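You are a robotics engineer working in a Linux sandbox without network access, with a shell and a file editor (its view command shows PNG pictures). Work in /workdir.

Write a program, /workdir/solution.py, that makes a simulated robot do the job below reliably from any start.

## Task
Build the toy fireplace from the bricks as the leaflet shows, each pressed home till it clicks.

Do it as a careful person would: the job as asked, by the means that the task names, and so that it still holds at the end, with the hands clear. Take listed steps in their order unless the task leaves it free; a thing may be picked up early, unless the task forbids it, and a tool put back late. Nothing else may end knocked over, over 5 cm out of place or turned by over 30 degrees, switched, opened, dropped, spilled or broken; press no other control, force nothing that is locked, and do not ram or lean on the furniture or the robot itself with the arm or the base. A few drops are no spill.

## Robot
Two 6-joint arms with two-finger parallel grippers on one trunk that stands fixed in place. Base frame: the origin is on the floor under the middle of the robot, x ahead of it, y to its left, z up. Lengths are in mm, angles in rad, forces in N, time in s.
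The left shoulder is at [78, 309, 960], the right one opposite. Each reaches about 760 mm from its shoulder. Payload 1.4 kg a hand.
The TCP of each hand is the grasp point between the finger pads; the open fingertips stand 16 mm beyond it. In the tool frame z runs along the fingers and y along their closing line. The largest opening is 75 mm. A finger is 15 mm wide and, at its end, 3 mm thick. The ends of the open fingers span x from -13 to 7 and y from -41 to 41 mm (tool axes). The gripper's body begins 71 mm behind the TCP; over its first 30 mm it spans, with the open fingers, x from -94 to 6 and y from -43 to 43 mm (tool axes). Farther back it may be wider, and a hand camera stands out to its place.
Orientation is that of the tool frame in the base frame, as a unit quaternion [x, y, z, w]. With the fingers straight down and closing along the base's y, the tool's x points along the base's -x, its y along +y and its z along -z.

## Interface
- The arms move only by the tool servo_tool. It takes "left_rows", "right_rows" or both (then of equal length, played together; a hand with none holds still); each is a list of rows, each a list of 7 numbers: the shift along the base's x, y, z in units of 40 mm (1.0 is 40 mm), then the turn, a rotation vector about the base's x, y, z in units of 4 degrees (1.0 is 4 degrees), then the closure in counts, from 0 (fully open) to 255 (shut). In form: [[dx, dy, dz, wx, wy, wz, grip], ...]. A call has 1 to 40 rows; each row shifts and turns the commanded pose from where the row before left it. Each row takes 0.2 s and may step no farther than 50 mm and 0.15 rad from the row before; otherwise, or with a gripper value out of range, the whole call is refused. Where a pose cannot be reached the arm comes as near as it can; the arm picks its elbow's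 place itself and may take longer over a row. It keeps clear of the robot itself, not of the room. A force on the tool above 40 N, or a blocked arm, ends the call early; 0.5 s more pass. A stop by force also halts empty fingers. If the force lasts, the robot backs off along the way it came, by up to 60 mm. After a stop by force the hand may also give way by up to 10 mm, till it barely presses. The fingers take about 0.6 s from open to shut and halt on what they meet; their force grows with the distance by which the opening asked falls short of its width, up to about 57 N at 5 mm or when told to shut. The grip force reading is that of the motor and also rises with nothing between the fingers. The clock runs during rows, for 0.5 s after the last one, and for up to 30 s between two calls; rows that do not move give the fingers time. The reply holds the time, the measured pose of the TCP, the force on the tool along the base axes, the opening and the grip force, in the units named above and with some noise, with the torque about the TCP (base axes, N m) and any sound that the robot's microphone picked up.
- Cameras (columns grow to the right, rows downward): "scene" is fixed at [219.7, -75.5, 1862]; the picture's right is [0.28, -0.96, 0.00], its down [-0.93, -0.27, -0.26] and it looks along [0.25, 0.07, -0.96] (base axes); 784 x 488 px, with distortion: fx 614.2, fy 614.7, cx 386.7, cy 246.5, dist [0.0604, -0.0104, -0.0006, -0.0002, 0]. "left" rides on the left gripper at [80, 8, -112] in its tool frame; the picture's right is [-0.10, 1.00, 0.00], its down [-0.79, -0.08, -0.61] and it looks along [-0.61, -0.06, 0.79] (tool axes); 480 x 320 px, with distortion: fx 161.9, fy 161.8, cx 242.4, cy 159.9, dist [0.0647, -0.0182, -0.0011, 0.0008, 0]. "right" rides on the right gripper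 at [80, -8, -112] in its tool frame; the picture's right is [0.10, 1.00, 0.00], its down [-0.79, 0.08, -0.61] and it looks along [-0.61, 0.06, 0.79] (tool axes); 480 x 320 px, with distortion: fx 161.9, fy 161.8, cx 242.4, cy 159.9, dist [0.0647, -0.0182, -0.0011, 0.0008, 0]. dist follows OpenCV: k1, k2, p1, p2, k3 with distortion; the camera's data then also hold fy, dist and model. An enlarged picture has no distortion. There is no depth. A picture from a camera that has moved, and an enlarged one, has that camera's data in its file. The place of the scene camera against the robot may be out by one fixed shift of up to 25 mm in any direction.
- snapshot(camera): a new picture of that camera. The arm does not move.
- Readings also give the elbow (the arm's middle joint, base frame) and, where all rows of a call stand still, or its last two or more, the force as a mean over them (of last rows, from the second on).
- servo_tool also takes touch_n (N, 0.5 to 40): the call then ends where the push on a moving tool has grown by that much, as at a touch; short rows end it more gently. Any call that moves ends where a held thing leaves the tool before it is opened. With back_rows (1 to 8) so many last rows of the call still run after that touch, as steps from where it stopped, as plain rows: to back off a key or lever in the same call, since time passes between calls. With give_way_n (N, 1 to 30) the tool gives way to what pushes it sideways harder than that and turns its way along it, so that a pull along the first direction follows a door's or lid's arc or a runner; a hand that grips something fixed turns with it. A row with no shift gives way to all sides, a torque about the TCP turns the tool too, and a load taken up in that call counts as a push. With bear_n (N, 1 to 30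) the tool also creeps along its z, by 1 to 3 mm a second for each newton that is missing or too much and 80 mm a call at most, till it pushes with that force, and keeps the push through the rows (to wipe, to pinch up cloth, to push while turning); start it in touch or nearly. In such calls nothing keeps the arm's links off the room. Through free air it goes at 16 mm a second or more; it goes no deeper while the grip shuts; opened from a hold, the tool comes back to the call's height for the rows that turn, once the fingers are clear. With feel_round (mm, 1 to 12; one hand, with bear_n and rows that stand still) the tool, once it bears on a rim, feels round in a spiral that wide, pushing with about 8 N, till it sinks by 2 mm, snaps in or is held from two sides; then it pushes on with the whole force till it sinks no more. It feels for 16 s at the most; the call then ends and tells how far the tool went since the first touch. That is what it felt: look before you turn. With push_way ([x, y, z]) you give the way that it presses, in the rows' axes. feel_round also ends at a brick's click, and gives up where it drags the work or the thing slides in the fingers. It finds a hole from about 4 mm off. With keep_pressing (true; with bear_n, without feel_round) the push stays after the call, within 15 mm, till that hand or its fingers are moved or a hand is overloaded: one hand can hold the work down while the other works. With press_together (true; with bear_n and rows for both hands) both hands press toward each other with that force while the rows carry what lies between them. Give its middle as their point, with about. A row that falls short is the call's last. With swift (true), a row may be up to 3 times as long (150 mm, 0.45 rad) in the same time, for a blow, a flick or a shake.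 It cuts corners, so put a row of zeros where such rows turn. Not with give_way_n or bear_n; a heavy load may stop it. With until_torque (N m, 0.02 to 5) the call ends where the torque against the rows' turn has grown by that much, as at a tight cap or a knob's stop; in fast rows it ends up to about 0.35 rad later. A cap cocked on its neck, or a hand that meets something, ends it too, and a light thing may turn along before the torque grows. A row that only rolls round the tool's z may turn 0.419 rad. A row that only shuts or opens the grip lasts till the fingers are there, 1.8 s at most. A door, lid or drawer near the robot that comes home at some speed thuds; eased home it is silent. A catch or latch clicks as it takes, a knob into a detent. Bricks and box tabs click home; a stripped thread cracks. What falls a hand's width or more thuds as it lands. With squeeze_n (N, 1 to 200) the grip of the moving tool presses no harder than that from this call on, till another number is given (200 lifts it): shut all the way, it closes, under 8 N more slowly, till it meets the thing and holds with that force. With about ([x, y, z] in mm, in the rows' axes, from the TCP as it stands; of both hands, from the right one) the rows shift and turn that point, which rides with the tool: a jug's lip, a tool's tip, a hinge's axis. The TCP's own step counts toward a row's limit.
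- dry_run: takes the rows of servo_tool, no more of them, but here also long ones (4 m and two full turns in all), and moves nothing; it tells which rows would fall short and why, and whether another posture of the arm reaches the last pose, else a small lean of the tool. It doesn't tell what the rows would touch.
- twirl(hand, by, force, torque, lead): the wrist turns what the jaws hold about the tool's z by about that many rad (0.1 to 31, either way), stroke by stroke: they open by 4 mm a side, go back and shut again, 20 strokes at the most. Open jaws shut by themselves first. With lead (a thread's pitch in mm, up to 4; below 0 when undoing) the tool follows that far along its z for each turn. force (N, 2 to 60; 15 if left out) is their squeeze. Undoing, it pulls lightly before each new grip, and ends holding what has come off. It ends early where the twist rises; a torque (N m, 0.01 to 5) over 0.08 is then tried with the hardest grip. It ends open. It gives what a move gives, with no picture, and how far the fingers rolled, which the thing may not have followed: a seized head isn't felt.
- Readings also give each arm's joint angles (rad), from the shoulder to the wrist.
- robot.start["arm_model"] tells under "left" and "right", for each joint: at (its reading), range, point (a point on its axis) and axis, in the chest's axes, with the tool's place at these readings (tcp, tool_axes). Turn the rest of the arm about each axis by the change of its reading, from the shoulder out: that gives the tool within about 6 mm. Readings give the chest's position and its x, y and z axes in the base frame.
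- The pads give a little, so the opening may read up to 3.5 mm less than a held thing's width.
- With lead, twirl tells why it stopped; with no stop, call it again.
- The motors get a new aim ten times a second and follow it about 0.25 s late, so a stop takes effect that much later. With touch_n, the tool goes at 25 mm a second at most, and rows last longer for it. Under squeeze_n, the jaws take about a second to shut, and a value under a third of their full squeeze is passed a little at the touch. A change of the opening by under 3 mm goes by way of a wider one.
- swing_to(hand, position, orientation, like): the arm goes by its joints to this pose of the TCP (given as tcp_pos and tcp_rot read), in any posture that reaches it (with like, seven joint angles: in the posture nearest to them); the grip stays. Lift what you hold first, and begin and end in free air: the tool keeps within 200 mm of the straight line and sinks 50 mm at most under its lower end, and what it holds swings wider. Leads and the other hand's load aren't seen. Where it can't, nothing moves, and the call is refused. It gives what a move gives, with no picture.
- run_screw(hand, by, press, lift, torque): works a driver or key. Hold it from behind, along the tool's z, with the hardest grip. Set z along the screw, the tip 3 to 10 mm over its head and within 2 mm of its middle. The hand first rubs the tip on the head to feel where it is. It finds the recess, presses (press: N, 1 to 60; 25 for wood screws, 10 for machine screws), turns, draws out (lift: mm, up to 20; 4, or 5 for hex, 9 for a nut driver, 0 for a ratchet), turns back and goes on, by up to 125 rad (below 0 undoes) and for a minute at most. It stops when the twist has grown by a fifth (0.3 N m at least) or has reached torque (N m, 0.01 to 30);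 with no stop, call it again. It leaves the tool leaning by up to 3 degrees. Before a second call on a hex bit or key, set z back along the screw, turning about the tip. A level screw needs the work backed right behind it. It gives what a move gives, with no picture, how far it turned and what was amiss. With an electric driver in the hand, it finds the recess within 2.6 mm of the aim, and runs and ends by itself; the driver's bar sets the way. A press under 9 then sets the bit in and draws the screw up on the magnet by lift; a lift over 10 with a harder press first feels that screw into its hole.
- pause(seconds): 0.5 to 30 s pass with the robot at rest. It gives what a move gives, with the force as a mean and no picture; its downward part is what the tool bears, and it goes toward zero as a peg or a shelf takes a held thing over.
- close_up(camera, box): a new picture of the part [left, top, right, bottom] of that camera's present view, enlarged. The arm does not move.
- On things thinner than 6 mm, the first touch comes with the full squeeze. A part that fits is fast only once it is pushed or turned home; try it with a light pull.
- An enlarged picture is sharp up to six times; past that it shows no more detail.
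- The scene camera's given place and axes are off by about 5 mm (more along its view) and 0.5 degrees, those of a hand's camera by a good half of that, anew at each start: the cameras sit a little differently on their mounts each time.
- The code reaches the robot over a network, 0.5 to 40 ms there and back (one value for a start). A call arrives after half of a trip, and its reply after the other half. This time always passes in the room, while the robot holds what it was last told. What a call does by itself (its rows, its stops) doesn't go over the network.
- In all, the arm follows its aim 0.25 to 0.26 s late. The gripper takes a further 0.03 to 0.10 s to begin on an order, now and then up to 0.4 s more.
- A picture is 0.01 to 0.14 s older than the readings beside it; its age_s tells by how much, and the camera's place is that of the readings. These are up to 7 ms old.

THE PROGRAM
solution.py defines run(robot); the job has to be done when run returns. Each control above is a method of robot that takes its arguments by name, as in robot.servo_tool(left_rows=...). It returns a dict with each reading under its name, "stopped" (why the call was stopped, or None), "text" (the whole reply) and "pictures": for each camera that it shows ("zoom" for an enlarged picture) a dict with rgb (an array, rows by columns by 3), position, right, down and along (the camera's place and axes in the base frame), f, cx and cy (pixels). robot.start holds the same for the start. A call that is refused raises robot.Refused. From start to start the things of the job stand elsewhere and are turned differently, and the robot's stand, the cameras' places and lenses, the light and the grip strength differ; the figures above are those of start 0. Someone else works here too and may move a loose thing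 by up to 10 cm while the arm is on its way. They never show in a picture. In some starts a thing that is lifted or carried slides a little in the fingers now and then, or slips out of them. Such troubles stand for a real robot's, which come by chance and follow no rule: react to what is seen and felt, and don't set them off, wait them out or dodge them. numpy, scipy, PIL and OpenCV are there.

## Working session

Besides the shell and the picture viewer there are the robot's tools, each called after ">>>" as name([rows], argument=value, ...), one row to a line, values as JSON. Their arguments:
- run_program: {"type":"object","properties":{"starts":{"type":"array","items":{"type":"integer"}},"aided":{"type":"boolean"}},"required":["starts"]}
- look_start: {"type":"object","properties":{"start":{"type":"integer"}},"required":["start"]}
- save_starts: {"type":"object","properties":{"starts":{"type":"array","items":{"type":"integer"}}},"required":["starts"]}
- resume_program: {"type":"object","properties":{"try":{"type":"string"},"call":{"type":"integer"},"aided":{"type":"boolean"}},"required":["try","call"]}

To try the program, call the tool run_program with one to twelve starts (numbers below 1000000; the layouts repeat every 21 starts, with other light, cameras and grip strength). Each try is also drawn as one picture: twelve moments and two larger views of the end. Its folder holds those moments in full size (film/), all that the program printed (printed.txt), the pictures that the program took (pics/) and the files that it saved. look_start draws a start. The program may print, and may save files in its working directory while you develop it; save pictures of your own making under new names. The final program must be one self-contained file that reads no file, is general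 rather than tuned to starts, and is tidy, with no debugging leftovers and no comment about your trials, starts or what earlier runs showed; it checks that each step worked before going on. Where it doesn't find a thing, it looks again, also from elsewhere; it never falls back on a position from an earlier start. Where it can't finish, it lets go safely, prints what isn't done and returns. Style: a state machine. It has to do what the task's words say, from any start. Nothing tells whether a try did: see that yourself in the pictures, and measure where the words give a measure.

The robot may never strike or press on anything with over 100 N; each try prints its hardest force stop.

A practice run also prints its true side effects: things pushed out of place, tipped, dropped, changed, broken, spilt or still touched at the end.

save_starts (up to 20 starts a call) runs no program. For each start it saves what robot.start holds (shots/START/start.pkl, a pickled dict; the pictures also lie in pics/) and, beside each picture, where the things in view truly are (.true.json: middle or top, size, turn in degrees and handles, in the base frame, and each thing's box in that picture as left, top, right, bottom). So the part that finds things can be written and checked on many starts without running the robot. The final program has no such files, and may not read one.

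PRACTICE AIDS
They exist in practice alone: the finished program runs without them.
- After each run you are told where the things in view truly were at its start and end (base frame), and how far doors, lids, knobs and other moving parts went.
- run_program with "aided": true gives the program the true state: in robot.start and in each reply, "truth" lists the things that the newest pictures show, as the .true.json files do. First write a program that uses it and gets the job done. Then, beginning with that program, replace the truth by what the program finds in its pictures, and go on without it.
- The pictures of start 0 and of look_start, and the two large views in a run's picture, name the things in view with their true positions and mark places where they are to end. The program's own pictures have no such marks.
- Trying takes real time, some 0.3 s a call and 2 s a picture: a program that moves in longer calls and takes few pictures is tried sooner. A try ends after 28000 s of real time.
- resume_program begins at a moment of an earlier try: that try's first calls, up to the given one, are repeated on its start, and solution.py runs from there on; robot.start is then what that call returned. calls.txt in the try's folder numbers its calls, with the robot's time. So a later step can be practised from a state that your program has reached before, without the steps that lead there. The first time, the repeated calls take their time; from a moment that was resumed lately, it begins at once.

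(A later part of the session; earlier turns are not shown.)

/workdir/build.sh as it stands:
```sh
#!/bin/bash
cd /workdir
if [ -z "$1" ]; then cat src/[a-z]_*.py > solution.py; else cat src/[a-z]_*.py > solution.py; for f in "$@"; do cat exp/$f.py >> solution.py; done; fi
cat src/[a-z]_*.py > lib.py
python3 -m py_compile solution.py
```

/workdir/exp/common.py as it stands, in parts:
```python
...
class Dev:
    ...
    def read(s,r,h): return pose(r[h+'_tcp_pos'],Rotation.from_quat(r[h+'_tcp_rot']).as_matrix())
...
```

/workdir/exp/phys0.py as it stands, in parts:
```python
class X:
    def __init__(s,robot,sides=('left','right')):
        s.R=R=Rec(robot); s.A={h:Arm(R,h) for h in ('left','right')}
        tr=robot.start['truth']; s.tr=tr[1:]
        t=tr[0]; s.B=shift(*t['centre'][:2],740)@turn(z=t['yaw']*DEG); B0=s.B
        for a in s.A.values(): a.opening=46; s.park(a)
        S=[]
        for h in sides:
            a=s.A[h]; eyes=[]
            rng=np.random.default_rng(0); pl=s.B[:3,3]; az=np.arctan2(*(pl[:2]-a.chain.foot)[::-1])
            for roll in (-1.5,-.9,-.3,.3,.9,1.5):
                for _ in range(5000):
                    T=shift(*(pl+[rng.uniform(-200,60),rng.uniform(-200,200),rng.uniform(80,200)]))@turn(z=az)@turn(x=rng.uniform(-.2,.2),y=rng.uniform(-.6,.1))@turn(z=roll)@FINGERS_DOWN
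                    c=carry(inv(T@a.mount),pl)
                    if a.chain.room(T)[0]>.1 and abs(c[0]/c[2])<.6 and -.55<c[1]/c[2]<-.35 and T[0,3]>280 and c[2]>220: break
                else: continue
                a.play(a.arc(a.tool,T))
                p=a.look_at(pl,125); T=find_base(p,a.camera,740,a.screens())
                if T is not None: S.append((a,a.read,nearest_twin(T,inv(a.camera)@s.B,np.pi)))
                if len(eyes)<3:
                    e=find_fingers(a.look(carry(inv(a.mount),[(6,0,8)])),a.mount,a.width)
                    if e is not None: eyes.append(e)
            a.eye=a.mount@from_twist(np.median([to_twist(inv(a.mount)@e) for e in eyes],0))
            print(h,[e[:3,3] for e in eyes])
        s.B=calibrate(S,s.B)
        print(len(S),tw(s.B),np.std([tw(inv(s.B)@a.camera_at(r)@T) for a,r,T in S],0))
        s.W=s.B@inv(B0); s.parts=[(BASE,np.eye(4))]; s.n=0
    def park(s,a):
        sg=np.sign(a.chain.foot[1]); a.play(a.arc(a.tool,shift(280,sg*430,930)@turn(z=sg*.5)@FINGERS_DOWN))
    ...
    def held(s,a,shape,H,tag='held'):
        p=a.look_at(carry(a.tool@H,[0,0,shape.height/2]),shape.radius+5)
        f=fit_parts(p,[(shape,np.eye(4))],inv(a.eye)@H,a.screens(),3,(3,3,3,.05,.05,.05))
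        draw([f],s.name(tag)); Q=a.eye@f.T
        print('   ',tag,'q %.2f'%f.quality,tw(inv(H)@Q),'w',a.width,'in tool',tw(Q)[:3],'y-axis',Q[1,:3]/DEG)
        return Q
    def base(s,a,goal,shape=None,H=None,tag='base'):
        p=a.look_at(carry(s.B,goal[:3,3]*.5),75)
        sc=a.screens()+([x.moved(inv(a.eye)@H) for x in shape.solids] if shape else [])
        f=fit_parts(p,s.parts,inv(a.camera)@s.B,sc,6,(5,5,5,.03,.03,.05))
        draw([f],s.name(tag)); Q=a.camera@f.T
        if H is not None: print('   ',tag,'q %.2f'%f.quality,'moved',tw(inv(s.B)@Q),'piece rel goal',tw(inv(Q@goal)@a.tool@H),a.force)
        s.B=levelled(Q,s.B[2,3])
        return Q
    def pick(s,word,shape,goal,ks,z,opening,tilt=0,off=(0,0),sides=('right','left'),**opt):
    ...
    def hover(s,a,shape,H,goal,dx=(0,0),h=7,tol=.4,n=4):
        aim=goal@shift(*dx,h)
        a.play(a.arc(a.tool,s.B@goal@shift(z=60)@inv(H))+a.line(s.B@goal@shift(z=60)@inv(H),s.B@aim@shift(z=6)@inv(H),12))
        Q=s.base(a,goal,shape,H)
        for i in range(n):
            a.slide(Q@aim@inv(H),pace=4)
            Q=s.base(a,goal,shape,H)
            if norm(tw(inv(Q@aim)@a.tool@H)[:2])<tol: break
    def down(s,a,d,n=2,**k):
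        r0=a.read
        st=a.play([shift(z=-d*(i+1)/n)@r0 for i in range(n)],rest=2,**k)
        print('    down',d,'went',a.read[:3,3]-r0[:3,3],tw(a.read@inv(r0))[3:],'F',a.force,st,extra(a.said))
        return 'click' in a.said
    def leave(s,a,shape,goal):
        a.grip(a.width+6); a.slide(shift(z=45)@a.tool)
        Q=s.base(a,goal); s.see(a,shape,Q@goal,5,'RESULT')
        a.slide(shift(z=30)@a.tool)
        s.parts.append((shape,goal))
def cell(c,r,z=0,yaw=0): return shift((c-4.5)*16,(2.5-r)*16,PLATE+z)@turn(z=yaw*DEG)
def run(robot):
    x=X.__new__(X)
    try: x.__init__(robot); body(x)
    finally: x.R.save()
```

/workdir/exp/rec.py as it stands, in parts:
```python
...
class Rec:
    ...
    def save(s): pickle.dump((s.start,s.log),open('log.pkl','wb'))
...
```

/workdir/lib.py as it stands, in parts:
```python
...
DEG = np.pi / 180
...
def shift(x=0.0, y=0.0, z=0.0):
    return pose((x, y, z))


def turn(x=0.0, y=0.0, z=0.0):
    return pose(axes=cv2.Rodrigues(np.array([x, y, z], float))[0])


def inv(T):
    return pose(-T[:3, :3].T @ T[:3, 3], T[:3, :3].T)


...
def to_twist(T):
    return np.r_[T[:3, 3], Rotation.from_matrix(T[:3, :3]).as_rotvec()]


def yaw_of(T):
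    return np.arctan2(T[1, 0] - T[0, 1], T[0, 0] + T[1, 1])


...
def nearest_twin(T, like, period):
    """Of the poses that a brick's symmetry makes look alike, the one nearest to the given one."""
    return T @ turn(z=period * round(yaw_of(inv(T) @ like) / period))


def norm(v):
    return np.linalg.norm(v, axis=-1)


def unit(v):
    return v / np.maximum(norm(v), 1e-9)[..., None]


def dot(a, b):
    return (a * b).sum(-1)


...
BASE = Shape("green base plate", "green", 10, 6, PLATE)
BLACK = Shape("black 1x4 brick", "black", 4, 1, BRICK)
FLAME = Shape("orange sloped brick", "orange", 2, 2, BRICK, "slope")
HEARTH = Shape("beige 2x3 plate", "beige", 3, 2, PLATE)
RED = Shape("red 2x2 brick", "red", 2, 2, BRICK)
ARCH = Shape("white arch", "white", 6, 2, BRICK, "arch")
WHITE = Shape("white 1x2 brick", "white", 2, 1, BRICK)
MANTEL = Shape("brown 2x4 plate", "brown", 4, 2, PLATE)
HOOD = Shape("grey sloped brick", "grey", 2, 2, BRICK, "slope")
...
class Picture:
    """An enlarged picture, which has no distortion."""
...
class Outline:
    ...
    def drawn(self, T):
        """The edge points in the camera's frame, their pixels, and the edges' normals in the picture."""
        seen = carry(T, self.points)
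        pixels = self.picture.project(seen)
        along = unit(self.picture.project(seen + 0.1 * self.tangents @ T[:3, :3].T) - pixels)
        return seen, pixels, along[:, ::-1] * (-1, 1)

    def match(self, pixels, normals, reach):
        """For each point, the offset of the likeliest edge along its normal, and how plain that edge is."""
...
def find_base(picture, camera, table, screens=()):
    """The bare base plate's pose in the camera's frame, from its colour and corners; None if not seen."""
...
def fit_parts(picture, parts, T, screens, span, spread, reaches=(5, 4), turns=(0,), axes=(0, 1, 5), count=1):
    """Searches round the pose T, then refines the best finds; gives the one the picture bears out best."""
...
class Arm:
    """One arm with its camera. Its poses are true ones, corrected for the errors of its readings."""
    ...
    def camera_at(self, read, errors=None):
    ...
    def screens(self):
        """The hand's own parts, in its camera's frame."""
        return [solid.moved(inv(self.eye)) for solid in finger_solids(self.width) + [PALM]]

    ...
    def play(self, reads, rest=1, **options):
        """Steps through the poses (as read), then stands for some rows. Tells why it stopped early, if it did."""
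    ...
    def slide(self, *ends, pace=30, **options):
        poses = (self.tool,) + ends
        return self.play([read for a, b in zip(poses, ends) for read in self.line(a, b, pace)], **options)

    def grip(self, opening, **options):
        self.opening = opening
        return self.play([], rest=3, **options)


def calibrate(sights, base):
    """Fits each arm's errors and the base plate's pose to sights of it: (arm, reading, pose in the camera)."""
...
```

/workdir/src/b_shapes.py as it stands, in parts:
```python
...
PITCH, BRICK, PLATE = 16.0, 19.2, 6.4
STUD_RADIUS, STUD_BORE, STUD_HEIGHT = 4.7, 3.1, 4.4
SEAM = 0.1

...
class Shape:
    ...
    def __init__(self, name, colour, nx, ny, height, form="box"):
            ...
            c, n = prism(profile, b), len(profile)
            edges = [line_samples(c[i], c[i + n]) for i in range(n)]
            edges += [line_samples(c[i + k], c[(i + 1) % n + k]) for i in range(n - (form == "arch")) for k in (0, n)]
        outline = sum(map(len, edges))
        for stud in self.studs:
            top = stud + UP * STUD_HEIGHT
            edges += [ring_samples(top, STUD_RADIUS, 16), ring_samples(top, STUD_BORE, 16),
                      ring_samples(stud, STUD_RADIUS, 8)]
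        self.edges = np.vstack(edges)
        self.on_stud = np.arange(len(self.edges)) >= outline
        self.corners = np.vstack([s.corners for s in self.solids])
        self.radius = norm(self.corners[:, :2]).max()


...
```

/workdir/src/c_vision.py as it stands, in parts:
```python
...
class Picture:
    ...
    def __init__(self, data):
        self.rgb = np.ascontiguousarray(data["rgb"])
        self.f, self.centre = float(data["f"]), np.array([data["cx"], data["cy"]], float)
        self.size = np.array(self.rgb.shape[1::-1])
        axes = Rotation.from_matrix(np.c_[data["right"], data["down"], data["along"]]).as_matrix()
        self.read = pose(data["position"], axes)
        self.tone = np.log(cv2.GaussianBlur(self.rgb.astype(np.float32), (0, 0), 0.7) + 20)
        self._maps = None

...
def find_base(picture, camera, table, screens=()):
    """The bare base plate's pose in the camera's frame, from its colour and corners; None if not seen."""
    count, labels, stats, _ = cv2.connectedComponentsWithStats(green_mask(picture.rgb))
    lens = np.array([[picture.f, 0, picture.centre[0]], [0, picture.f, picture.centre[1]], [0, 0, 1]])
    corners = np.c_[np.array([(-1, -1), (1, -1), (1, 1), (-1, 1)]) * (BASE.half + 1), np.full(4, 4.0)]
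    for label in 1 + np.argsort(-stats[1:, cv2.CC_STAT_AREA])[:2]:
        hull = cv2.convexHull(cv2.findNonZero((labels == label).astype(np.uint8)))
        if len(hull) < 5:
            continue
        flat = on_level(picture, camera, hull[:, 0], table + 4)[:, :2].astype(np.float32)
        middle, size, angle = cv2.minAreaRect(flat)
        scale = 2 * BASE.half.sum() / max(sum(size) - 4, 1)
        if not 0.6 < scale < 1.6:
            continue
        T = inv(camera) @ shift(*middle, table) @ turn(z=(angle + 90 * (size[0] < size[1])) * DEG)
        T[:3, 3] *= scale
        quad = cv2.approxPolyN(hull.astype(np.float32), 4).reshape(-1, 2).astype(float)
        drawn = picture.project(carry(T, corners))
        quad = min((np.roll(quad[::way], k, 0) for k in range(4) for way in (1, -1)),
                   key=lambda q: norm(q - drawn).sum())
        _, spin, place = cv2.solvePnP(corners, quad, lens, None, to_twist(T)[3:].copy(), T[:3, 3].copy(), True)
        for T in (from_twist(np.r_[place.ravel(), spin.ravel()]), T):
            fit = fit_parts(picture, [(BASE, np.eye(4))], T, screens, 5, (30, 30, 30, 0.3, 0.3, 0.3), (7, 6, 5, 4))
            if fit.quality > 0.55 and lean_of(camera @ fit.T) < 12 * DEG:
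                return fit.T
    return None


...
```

```bash
cd /workdir && head -42 runs/007_start4/printed.txt | cut -c1-230; cat > mont.py <<'E'
import sys,cv2,numpy as np
cols=int(sys.argv[1]); w=int(sys.argv[2]); ims=[]
for f in sys.argv[3:]:
    im=cv2.resize(cv2.imread(f),(w,w*2//3),interpolation=cv2.INTER_AREA); cv2.putText(im,f.split('/')[-1][:-4],(3,14),0,.5,(0,255,255),1); ims.append(im)
while len(ims)%cols: ims.append(ims[0]*0)
cv2.imwrite('/workdir/tmp/a.png',np.vstack([np.hstack(ims[i:i+cols]) for i in range(0,len(ims),cols)]))
E
ls runs/007_start4/*.jpg | head -24 | xargs -n1 basename | tr '\n' ' '; python3 mont.py 3 560 $(ls runs/007_start4/*.jpg | head -23 | sed -n '4p;5p;8p;16p;17p;20p')
```

```text
left [array([  82.55,    6.44, -111.12]), array([  82.48,    6.39, -111.06]), array([  82.48,    6.41, -111.09])]
right [array([  75.01,   -6.04, -106.  ]), array([  74.74,   -6.06, -105.56]), array([  74.7 ,   -6.08, -105.43])]
11 [395.18   6.67 736.4    0.     0.   176.73] [0.58 0.33 0.41 0.06 0.07 0.11]
red right room 0.11 k 3 z 8 tilt 0 call 32
    hover q 0.82 [ 9.54 -1.9   3.3  -0.12  0.15  0.38] z 3.30
    low q 0.82 [-0.79 -0.09  0.61  0.32  0.28 -0.11] z 3.91
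    down q 0.80 [-0.26  0.36  0.5   0.23  0.16  0.02] z 4.41
    err [-1.98  0.62 -0.31 -0.04 -0.4  -0.18]
    down q 0.80 [ 0.62  0.42  0.61  0.35  0.21 -0.09] z 5.01
    err [-0.86 -0.64  1.87  0.1   0.18  0.17]
    []
    held q 0.78 [ 0.1   0.3   2.41 -0.06  0.09  0.22] w 30.9 in tool [ 0.3   0.1  21.59] y-axis [57.3  -0.22  0.09]
    base q 0.50 moved [ 5.01 -5.96  0.51  0.52 -0.27 -0.16] piece rel goal [-3.69  5.43 15.57 -1.02  0.5   0.06] [-1.3  0.7  0.6]
    base q 0.51 moved [ 1.64 -1.44  1.12  0.5  -0.22  0.21] piece rel goal [-3.63  1.04  5.4  -0.08 -0.2   0.07] [-4.6 -4.7  0.8]
    base q 0.50 moved [-0.31 -0.69  1.84  0.34 -0.1   0.01] piece rel goal [ 2.25  1.34  3.93  0.36 -0.6   0.  ] [ 4.   1.5 -0.3]
    base q 0.51 moved [-0.05  0.46  1.75  0.5  -0.18  0.03] piece rel goal [ 0.22 -0.19  7.27 -0.09  0.11 -0.46] [ 3.6  4.  -0.4]
    down 2.5 went [ 0.28  0.15 -1.59] [ 0.17 -0.01 -0.09] F [ 2.1  2.7 -0.2] None []
    down 2.5 went [-0.7 -0.3 -2.4] [-0.08  0.08  0.08] F [2.8 2.9 0. ] None []
    held q 0.77 [-0.17  0.83  1.29  0.22  0.24 -0.14] w 30.9 in tool [ 1.13 -0.08 20.3 ] y-axis [57.29 -0.08  0.33]
    base q 0.51 moved [-0.18  0.07  1.41  0.45 -0.1  -0.08] piece rel goal [ 0.62  1.09  4.36  0.21  0.27 -0.57] [2.8 2.9 0. ]
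    down 2.5 went [ 1.03  1.28 -0.47] [ 0.26 -0.09 -0.05] F [1.2 1.6 1.4] None []
    down 2.5 went [-0.1 -0.3 -1.1] [-0.   -0.    0.08] F [-3.2 -4.2  2.5] None []
    held q 0.77 [-0.03 -0.04 -0.04 -0.03  0.04 -0.04] w 30.9 in tool [ 1.09 -0.11 20.34] y-axis [57.29 -0.04  0.37]
    base q 0.50 moved [-0.52  0.67  0.7   0.54 -0.14 -0.2 ] piece rel goal [-0.1  -0.53  3.12 -0.02  0.5  -0.38] [-3.2 -4.2  2.5]
    down 2.5 went [-0.14  0.28 -0.21] [0.   0.22 0.  ] F [-4.1 -4.4  4.2] None []
    down 2.5 went [ 0.3 -0.6 -0.7] [-0.   -0.32 -0.  ] F [0.2 0.1 8.2] None []
    held q 0.77 [ 0.03  0.01  0.02  0.01 -0.09  0.05] w 30.9 in tool [ 1.1  -0.08 20.31] y-axis [57.3  -0.09  0.28]
    base q 0.50 moved [ 0.    0.58  0.    0.5  -0.21 -0.1 ] piece rel goal [-0.07 -0.47  2.61  0.11  0.6  -0.24] [0.2 0.1 8.2]
    down 2.5 went [ 0.41 -0.05 -0.28] [ 0.   -0.07  0.11] F [1.3 1.  9.6] None []
    down 2.5 went [-0.1  0.3 -2.3] [-0.08 -0.08 -0.08] F [-4.  -2.8  9. ] None []
    held q 0.74 [-0.08 -0.22 -0.23 -0.18  0.2  -0.13] w 30.9 in tool [ 0.88 -0.16 20.55] y-axis [57.29  0.03  0.47]
    base q 0.50 moved [-0.38  0.22 -0.31  0.46 -0.27 -0.1 ] piece rel goal [-0.18 -0.69 -0.04  0.19  1.   -0.25] [-4.  -2.8  9. ]
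    down 2.5 went [-0.06 -0.11 -0.26] [ 0.15 -0.01  0.02] F [-3.1 -2.2 12.4] None []
    RESULT q 0.24 [ 3.62 -3.83  1.31  0.08 -0.06  0.46] z 6.91
black left room 0.50 k 2 z 8 tilt 0 call 74
    hover q 0.78 [-2.46 -3.75 -0.79  0.22  0.5  -0.04] z -0.79
    low q 0.79 [-0.12  0.44  1.12  0.22  0.43  0.13] z 0.33
    down q 0.79 [ 0.53 -0.23  0.54  0.12  0.4   0.23] z 0.87
    err [-0.04 -0.02  0.98 -0.03  0.15  0.24]
    down q 0.78 [-0.35 -0.01 -0.04  0.11  0.35 -0.06] z 0.84
    err [-0.03 -0.15  0.56 -0.02  0.15  0.21]
    []
035_hover.jpg 037_low.jpg 039_down.jpg 041_down.jpg 044_held.jpg 046_base.jpg 048_base.jpg 050_base.jpg 052_base.jpg 055_held.jpg 056_base.jpg 059_held.jpg 060_base.jpg 063_held.jpg 064_base.jpg 067_held.jpg 068_base.jpg 072_base.jpg 073_RESULT.jpg 077_hover.jpg 079_low.jpg 081_down.jpg 083_down.jpg 086_held.jpg 
```

View /workdir/tmp/a.png

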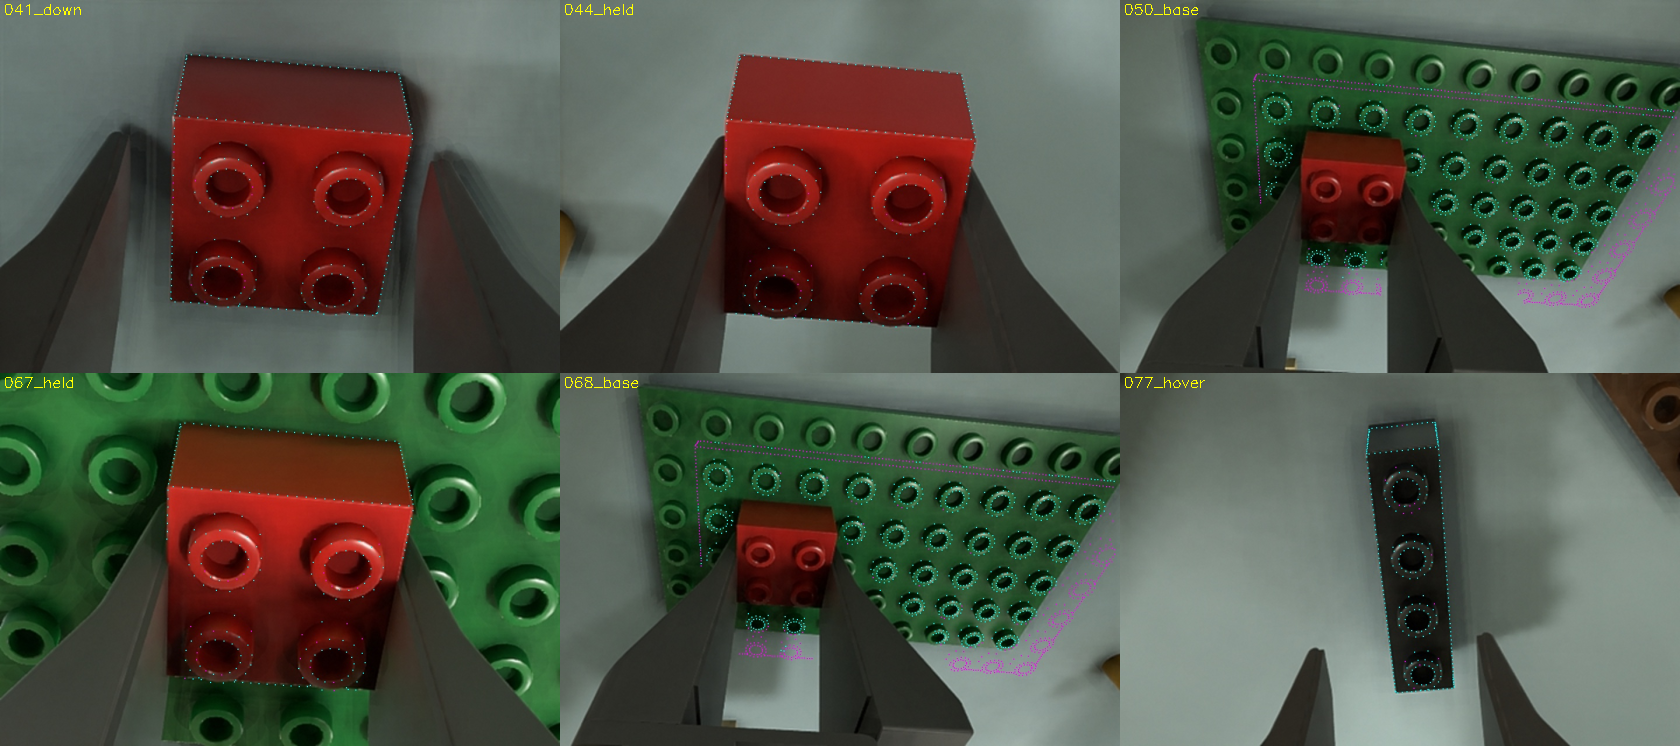

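```bash
cd /workdir && python3 -c "
import pickle
st,L=pickle.load(open('runs/007_start4/log.pkl','rb'))
for i in list(range(64,76))+[41,42]:
    n,k,r=L[i]
    if n=='servo_tool':
        print(i,list(k),len(list(k.values())[0]),list(k.values())[0][-1][-1],r['time_s'],r['right_width'],r['right_gripper_force'],r['right_tcp_pos'],r['right_contact_force'],[x for x in r if x not in L[0][2] and not 'allow' in x], r['stopped'])
print([ (i,x) for i,(n,k,r) in enumerate(L) for x in r['text'].split('\n') if 'sound' in x or 'click' in x or 'thud' in x or 'heard' in x])
"; python3 mont.py 3 560 runs/007_start4/072_base.jpg runs/007_start4/046_base.jpg runs/007_start4/film/0[2-5]*
```

```text
64 ['right_rows'] 4 255.0 75.1 30.9 58.9 [436.4, 15.8, 770.5] [1.3, 1.0, 9.6] ['left_mean force', 'right_mean force'] None
65 ['right_rows'] 4 255.0 76.4 30.9 58.4 [436.3, 16.1, 768.2] [-4.0, -2.8, 9.0] ['left_mean force', 'right_mean force'] None
68 ['right_rows'] 4 255.0 78.0 30.9 58.3 [436.3, 15.5, 767.7] [-3.1, -2.2, 12.4] ['left_mean force', 'right_mean force'] None
69 ['right_rows'] 3 129.54 79.3 33.0 0.0 [436.0, 16.2, 767.7] [-2.2, -1.9, 13.0] ['left_mean force', 'right_mean force'] None
70 ['right_rows'] 3 129.54 80.5 33.0 0.0 [435.4, 15.2, 801.9] [0.8, 1.2, -2.9] [] None
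73 ['right_rows'] 3 129.54 81.9 33.0 0.1 [435.6, 15.3, 832.9] [0.0, 0.2, -1.9] [] None
74 ['right_rows'] 27 129.54 87.9 33.0 0.0 [292.0, -434.3, 930.3] [3.2, -1.2, 0.5] [] None
75 ['left_rows'] 17 153.0 91.9 33.2 0.0 [291.8, -434.3, 930.2] [1.9, -0.8, 0.2] [] None
41 ['right_rows'] 3 255.0 52.3 30.9 58.5 [258.7, 182.8, 768.9] [-2.2, -4.1, 0.7] ['left_mean force', 'right_mean force'] None
42 ['right_rows'] 4 255.0 53.6 30.9 58.7 [258.2, 180.9, 839.5] [2.9, 5.9, 0.2] [] None
[(117, 'heard: thud')]
```

View /workdir/tmp/a.png

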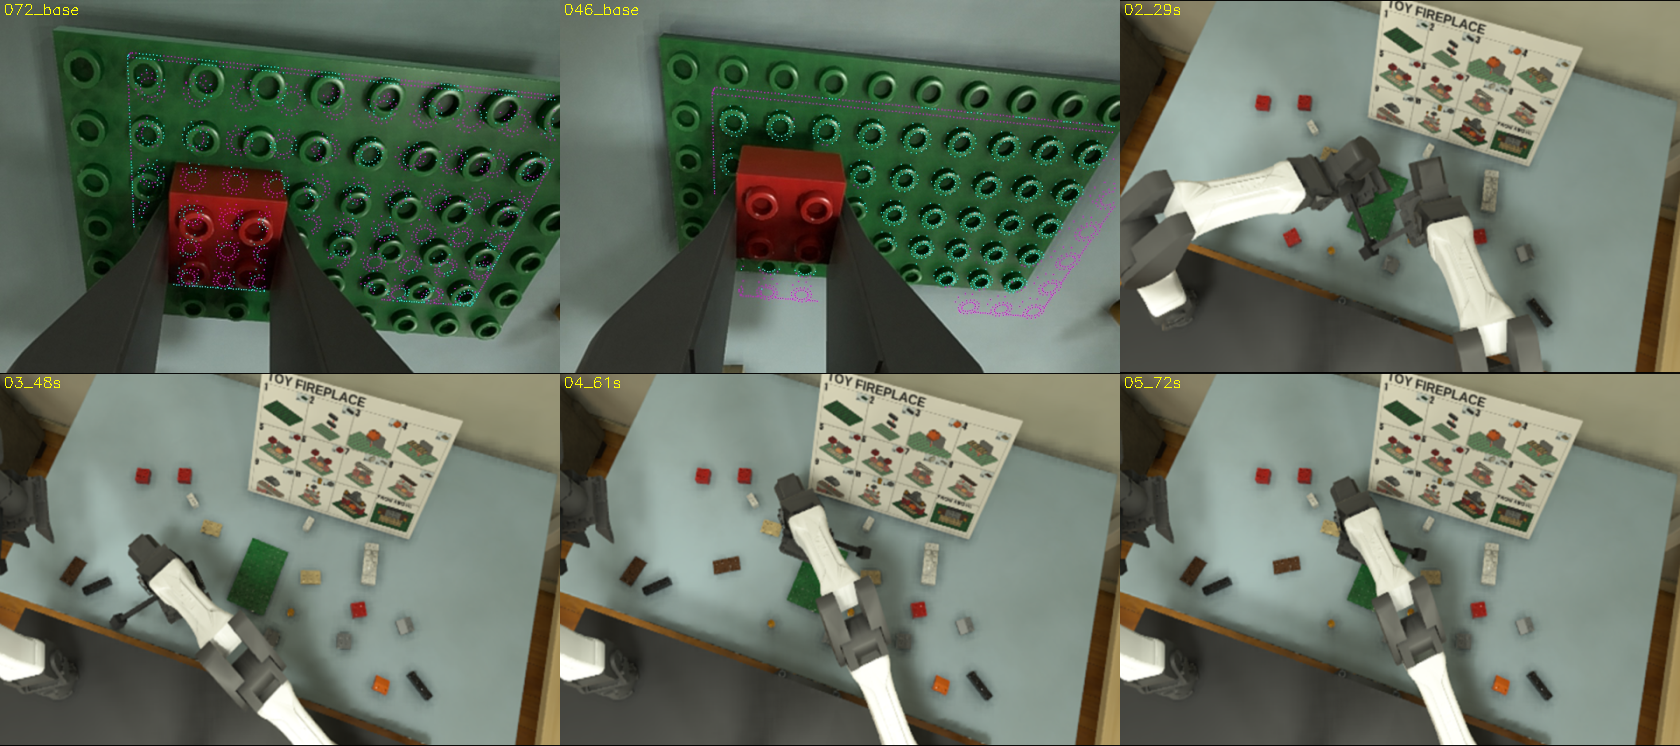

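```bash
cd /workdir && cat > tmp/t1.py <<'E'
import sys; sys.path.insert(0,'/workdir')
from lib import *
import pickle,time,types,json
np.set_printoptions(precision=2,suppress=True,linewidth=170)
st,L=pickle.load(open('runs/007_start4/log.pkl','rb'))
for i,(n,k,r) in enumerate(L[:33]):
    if n=='servo_tool' and 'right_rows' in k: print(i,r['right_tcp_pos'],r['right_joint angles'],r['stopped'],[l[:150] for l in r['text'].split('\n') if 'reach' in l or 'stop' in l])
st,o=pickle.load(open(f'runs/005_start4/out.pkl','rb'))
R=types.SimpleNamespace(start=st); A={h:Arm(R,h) for h in ('left','right')}
S=[];B=shift(402,6,740)@turn(z=176*DEG)
for n,k,r,tag in o:
    if n!='close_up' or tag[0]!='plate': continue
    a=A[tag[1]]; pic=Picture(r['pictures']['zoom']); a.read=pic.read@inv(a.mount)
    T=find_base(pic,a.camera,740,a.screens())
    if T is not None: S.append((a,a.read,nearest_twin(T,inv(a.camera)@B,np.pi)))
for sub in (S[::6],S[1::6],S[2::6],S):
    B=calibrate(sub,B); print(B[:3,3],yaw_of(B)/DEG,np.sqrt(np.mean(np.square([to_twist(inv(B)@a.camera_at(r)@T)*[1,1,1,57,57,57] for a,r,T in S]),0)))
for a in A.values(): print(a.errors/Arm.LIKELY)
E
python3 tmp/t1.py
```

```text
1 [278.4, -429.1, 928.9] [-0.527, 0.12, 0.0, 1.902, 1.121, 1.573, -0.028] None []
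17 [350.6, -66.1, 890.0] [0.569, 0.188, 0.0, 2.023, 0.597, 1.583, 1.335] None []
20 [378.5, -29.1, 875.8] [0.599, 0.586, 0.0, 1.485, 0.913, 1.482, 0.75] None []
23 [374.1, -26.7, 885.1] [0.637, 0.51, 0.0, 1.562, 0.836, 1.539, 0.691] None ['right hand out of reach, approached as far as the arm can: row 3 (row 3: the arm would meet the other arm; short by 19.0 mm and 0.105 rad)']
26 [374.5, -27.4, 886.1] [0.637, 0.51, 0.0, 1.557, 0.841, 1.541, 0.668] None ['right hand out of reach, approached as far as the arm can: row 3 (row 3: the arm would meet the other arm; short by 3.0 mm and 0.07 rad)']
28 [374.5, -27.4, 886.1] [0.637, 0.51, 0.0, 1.555, 0.841, 1.541, 0.668] None ['right hand out of reach, approached as far as the arm can: row 3 (row 3: the arm would meet the other arm; short by 3.0 mm and 0.07 rad)']
30 [374.5, -27.4, 886.2] [0.637, 0.51, 0.0, 1.555, 0.841, 1.541, 0.668] None ['right hand out of reach, approached as far as the arm can: row 3 (row 3: the arm would meet the other arm; short by 3.0 mm and 0.052 rad)']
[398.3   10.17 738.69] 175.7201227836998 [2.23 1.08 1.   0.58 0.43 0.2 ]
[398.26  11.07 738.97] 176.21063097307794 [2.13 1.33 1.23 0.58 0.38 0.21]
[396.9    8.25 742.8 ] 176.02099075371086 [2.25 1.23 1.04 0.56 0.43 0.2 ]
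[397.23   9.91 740.2 ] 175.8980228634195 [2.02 0.74 0.8  0.54 0.39 0.18]
[-0.06  0.68  0.26  0.54 -1.91 -0.03  0.13 -0.14  0.21  0.53  0.63 -1.17  0.5   0.03  0.75  1.3  -0.62 -0.18 -1.04  0.36  0.35  0.88]
[ 0.06 -0.68 -0.26 -0.75 -3.72 -0.04 -0.21  0.51  0.27  0.66 -1.41  1.98  0.29 -0.07  0.77  1.35  0.5   0.67  1.92  0.07 -0.08  0.4 ]
```

```bash
cd /workdir
cat > tmp/t2.py <<'E'
import sys; sys.path.insert(0,'/workdir')
from lib import *
import pickle,time,types,json
np.set_printoptions(precision=3,suppress=True,linewidth=170)
def system(f,shape):
    ol,T=f.outline,f.T; pic=ol.picture
    seen,px,nr=ol.drawn(T); off,pl=ol.match(px,nr,2)
    pull=(np.c_[nr,-dot(nr,seen[:,:2])/seen[:,2]]*(pic.f/seen[:,2:]))@T[:3,:3]
    J=np.c_[pull,np.cross(ol.points,pull)]
    P=ol.points; d=P[:,None,:2]-shape.studs[None,:,:2]; d=d[np.arange(len(P)),norm(d).argmin(1)]; r=norm(d)
    rad=dot(pull[:,:2],unit(d)); top=P[:,2]>shape.height+1; S=ol.on_stud
    side=dot(pull[:,:2],np.sign(P[:,:2])*(np.abs(P[:,:2])>shape.half-.01))
    E=np.c_[rad*(S&top&(r>4)),rad*(S&top&(r<4)),rad*(S&~top),pull[:,2]*(top&(r>4)),pull[:,2]*(top&(r<4)),pull[:,2]*(S&~top),-pull[:,2]*(P[:,2]<.01),side*~S,dot(nr,px-pic.centre)/100,nr]
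    w=pl/(1+(off/.6)**2)
    A=np.c_[J,E]; H=A.T@(A*w[:,None]); g=A.T@(w*off)
    K=H[6:,:6]@np.linalg.inv(H[:6,:6])
    return H[6:,6:]-K@H[:6,6:],g[6:]-K@g[:6]
print('r_out r_in r_base h_out h_in h_base height half f% cx cy')
for s in (4,13):
  st,o=pickle.load(open(f'runs/005_start{s}/out.pkl','rb'))
  R=types.SimpleNamespace(start=st); A={h:Arm(R,h) for h in ('left','right')}
  acc={}
  for n,k,r,tag in o:
    if n!='close_up' or tag[0]=='small': continue
    a=A[tag[1]]; pic=Picture(r['pictures']['zoom']); a.read=pic.read@inv(a.mount)
    if tag[0]=='plate':
        T=find_base(pic,a.camera,740,a.screens())
        if T is None: continue
        sh=BASE; key=a.side; f=fit_parts(pic,[(sh,np.eye(4))],T,a.screens(),0,[9,9,9,.1,.1,.1])
    else:
        t=tag[2]; sh=[v for w,v in dict(black=BLACK,orange=FLAME,beige=HEARTH,red=RED,arch=ARCH,white=WHITE,brown=MANTEL,sloped=HOOD).items() if w in t['name']][0]; key=sh.name
        f=max([fit_parts(pic,[(sh,np.eye(4))],inv(a.camera)@shift(*t['centre'][:2],740)@turn(z=t['yaw']*DEG+y),a.screens(),16,[9,9,9,.05,.05,.1],(8,8,6,5,4),turns=np.arange(-2,3)*.04,count=3) for y in (np.arange(4)*np.pi/2 if sh.form=='slope' else [0])],key=lambda f:f.quality)
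    if f.quality>.6: acc.setdefault(key,[]).append(system(f,sh))
  for k,v in acc.items():
    H=sum(x[0] for x in v); g=sum(x[1] for x in v)
    print(s,k,len(v),np.linalg.solve(H+np.diag([1]*8+([.1]*3 if k in A else [1e6]*3)),g))
E
python3 tmp/t2.py
```

```text
r_out r_in r_base h_out h_in h_base height half f% cx cy
4 right 37 [-0.061 -0.346 -0.061 -0.006  0.069  0.482 -0.757 -0.173 -0.059 -0.363 -0.401]
4 black 1x4 brick 2 [-0.039 -0.173 -0.054  0.148  0.058  0.122  0.068 -0.162 -0.     0.     0.   ]
4 orange sloped brick 1 [-0.073 -0.149  0.021 -0.194 -0.18  -0.075 -0.389 -0.089 -0.     0.     0.   ]
4 beige 2x3 plate 2 [-0.083 -0.189 -0.034 -0.283 -0.164  0.073 -0.576 -0.087 -0.     0.    -0.   ]
4 red 2x2 brick 3 [-0.047 -0.144 -0.109 -0.228 -0.175 -0.093 -0.361 -0.161 -0.    -0.    -0.   ]
4 white arch 1 [-0.059 -0.178  0.02  -0.069 -0.047  0.239  0.     0.024  0.    -0.    -0.   ]
4 white 1x2 brick 2 [-0.023 -0.216 -0.019 -0.174 -0.156  0.059 -0.205 -0.075  0.     0.    -0.   ]
4 grey sloped brick 2 [-0.056 -0.16   0.028 -0.521 -0.43  -0.077 -0.111 -0.141 -0.     0.     0.   ]
4 left 39 [-0.048 -0.367 -0.075  0.057  0.133  0.514 -0.803 -0.171 -0.169 -0.331 -0.197]
4 brown 2x4 plate 2 [-0.056 -0.218 -0.017 -0.402 -0.377  0.055  0.28  -0.286 -0.    -0.     0.   ]
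13 right 31 [-0.09  -0.347 -0.068 -0.01   0.076  0.483 -0.895 -0.136 -0.121  0.012 -0.382]
13 black 1x4 brick 2 [-0.079 -0.074 -0.036 -0.182 -0.079  0.079 -0.149 -0.106  0.    -0.     0.   ]
13 orange sloped brick 1 [-0.115 -0.138 -0.133  0.423  0.52   0.141  0.26  -0.055  0.     0.    -0.   ]
13 beige 2x3 plate 2 [-0.086 -0.2   -0.021 -0.191 -0.129  0.127 -0.233 -0.114  0.     0.    -0.   ]
13 red 2x2 brick 2 [-0.06  -0.199 -0.092 -0.094 -0.01   0.103 -0.276 -0.117 -0.    -0.     0.   ]
13 white arch 1 [-0.071 -0.171 -0.068 -0.025 -0.017 -0.091 -0.301  0.018  0.     0.     0.   ]
13 white 1x2 brick 1 [-0.055 -0.188 -0.106 -0.21  -0.184 -0.212 -0.211 -0.119  0.     0.    -0.   ]
13 grey sloped brick 1 [-0.077 -0.224  0.047 -0.105 -0.102  0.301 -0.314 -0.211  0.    -0.    -0.   ]
13 left 31 [-0.061 -0.358 -0.087 -0.011  0.087  0.449 -0.515 -0.156 -0.444 -0.403 -0.794]
```

```bash
cd /workdir && python3 - <<'E'
import re
def sub(f,a,b):
    s=open(f).read(); assert a in s,(f,a); open(f,'w').write(s.replace(a,b))
sub('src/b_shapes.py','4.7, 3.1, 4.4','4.65, 2.9, 4.25')
sub('src/b_shapes.py','SEAM = 0.1','SEAM = 0.2')
sub('src/b_shapes.py','''        self.edges = np.vstack(edges)
''','''        self.edges = np.vstack(edges)
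        self.edges[:, 2] = np.maximum(self.edges[:, 2], SEAM)
''')
sub('src/c_vision.py','''data["cy"]], float)''','''data["cy"]]) - 0.5''')
sub('src/c_vision.py','fit.quality > 0.55 and','fit.quality > 0.62 and')
sub('exp/phys0.py','''            print(h,[e[:3,3] for e in eyes])''','''            s.park(a)''')
sub('exp/phys0.py','''a.grip(a.width+6); a.slide(shift(z=45)@a.tool)''','''w=a.width
        a.play([shift(z=max(0,a.force[2]-3))@a.read],rest=2); print('    unload',a.force)
        for d in (4,6,8,10,14): a.grip(w+d); print('    open',w+d,a.width,end='')
        print(); a.slide(shift(z=45)@a.tool)''')
sub('exp/phys0.py',"""    finally: x.R.save()""","""    finally: x.R.save(); print(('.'*99+'\\n')*20)""")
E
cat > exp/phys1.py <<'E'
def body(x):
    for word,shape,goal,ks,z,op,dx in (('red',RED,cell(1.5,1.5),(0,1,2,3),8,46,(0,0)),('black',BLACK,cell(4.5,5),(0,2),8,30,(0,0)),('red',RED,cell(7.5,1.5),(0,1,2,3),8,46,(1.5,0)),('beige',HEARTH,cell(4.5,2,0,90),(0,2),7,40,(0,0))):
        g=x.pick(word,shape,goal,ks,z,op,off=(8,0) if z==7 else (0,0))
        if not g: continue
        a,H=g
        x.hover(a,shape,H,goal,dx)
        for i in range(10):
            c=x.down(a,5)
            if i%2 or c: H=x.held(a,shape,H); x.base(a,goal,shape,H)
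            if c or a.force[2]>32: break
        x.leave(a,shape,goal)
E
./build.sh rec phys0 phys1
```

```text
(no output)
```

>>> run_program(starts=[4], aided=true)

```text
start 4: the program ran to its end; ended at 220 s after 202 calls; force stops 0; side effects: none; picture: runs/008_start4/film.png
truly, at the start (base frame, mm): green base plate middle [402.0, 6.0, 745.0], turned 176.0 degrees; black one-by-four brick middle [260.0, 360.0, 752.0], turned 132.0 degrees; black one-by-four brick middle [287.0, -416.0, 752.0], turned 55.0 degrees; orange two-by-two sloped brick middle [262.0, -335.0, 752.0], turned -6.0 degrees; beige two-by-three building plate middle [476.0, 154.0, 745.0], turned 92.0 degrees; beige two-by-three building plate middle [438.0, -117.0, 745.0], turned -73.0 degrees; red two-by-two brick middle [262.0, 171.0, 752.0], turned -134.0 degrees; red two-by-two brick middle [578.0, 263.0, 752.0], turned 104.0 degrees; red two-by-two brick middle [400.0, -246.0, 752.0], turned -154.0 degrees; white two-by-six arch brick middle [511.0, -244.0, 752.0], turned -171.0 degrees; white one-by-two brick middle [558.0, -74.0, 752.0], turned 167.0 degrees; white one-by-two brick middle [523.0, 220.0, 752.0], turned 51.0 degrees; brown two-by-four building plate middle [275.0, 432.0, 745.0], turned -11.0 degrees; brown two-by-four building plate middle [357.0, 225.0, 745.0], turned -61.0 degrees; grey two-by-two sloped brick middle [278.0, -68.0, 752.0], turned -97.0 degrees; grey two-by-two sloped brick middle [400.0, -357.0, 752.0], turned 125.0 degrees
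truly, at the end (base frame, mm): green base plate middle [399.0, 5.0, 745.0], turned 176.0 degrees; black one-by-four brick middle [226.0, 304.0, 752.0], turned 124.0 degrees; black one-by-four brick middle [287.0, -416.0, 752.0], turned 55.0 degrees; orange two-by-two sloped brick middle [262.0, -335.0, 752.0], turned -6.0 degrees; beige two-by-three building plate middle [476.0, 154.0, 745.0], turned 92.0 degrees; beige two-by-three building plate middle [383.0, -2.0, 752.0], turned -94.0 degrees; red two-by-two brick middle [446.0, -15.0, 762.0], turned -4.0 degrees; red two-by-two brick middle [578.0, 263.0, 752.0], turned 104.0 degrees; red two-by-two brick middle [544.0, 363.0, 752.0], turned 102.0 degrees; red two-by-two brick middle [331.0, -9.0, 762.0], turned 176.0 degrees; white two-by-six arch brick middle [511.0, -244.0, 752.0], turned -171.0 degrees; white one-by-two brick middle [558.0, -74.0, 752.0], turned 167.0 degrees; white one-by-two brick middle [523.0, 220.0, 752.0], turned 51.0 degrees; brown two-by-four building plate middle [275.0, 432.0, 745.0], turned -11.0 degrees; brown two-by-four building plate middle [357.0, 225.0, 745.0], turned -61.0 degrees; grey two-by-two sloped brick middle [278.0, -68.0, 752.0], turned -97.0 degrees
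 -3.5] [-0.08 -0.08 -0.  ] F [ 1.   3.2 14.2] None ['heard: click']
    held q 0.81 [-0.08  0.02 -0.05  0.01  0.14 -0.04] w 30.5 in tool [-8.16  0.04 21.49] y-axis [ -0.12 -57.29  -0.34]
    base q 0.51 moved [ 0.6   0.53 -1.34  0.04 -0.39 -0.  ] piece rel goal [-0.13  0.02 -0.14 -0.01  0.2   0.02] [ 1.   3.2 14.2]
    unload [ 5.4  5.7 -1. ]
    open 34.5 34.4    open 36.5 36.3    open 38.5 38.5    open 40.5 40.5    open 44.5 44.8
    RESULT q 0.89 [ 0.22  0.11  0.62 -0.13 -0.06  0.09] z 7.82
...................................................................................................
...................................................................................................
...................................................................................................
...................................................................................................
...................................................................................................
...................................................................................................
...................................................................................................
...................................................................................................
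...................................................................................................
...................................................................................................
...................................................................................................
...................................................................................................
...................................................................................................
...................................................................................................
...................................................................................................
...................................................................................................
...................................................................................................
...................................................................................................
...................................................................................................
...................................................................................................
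```

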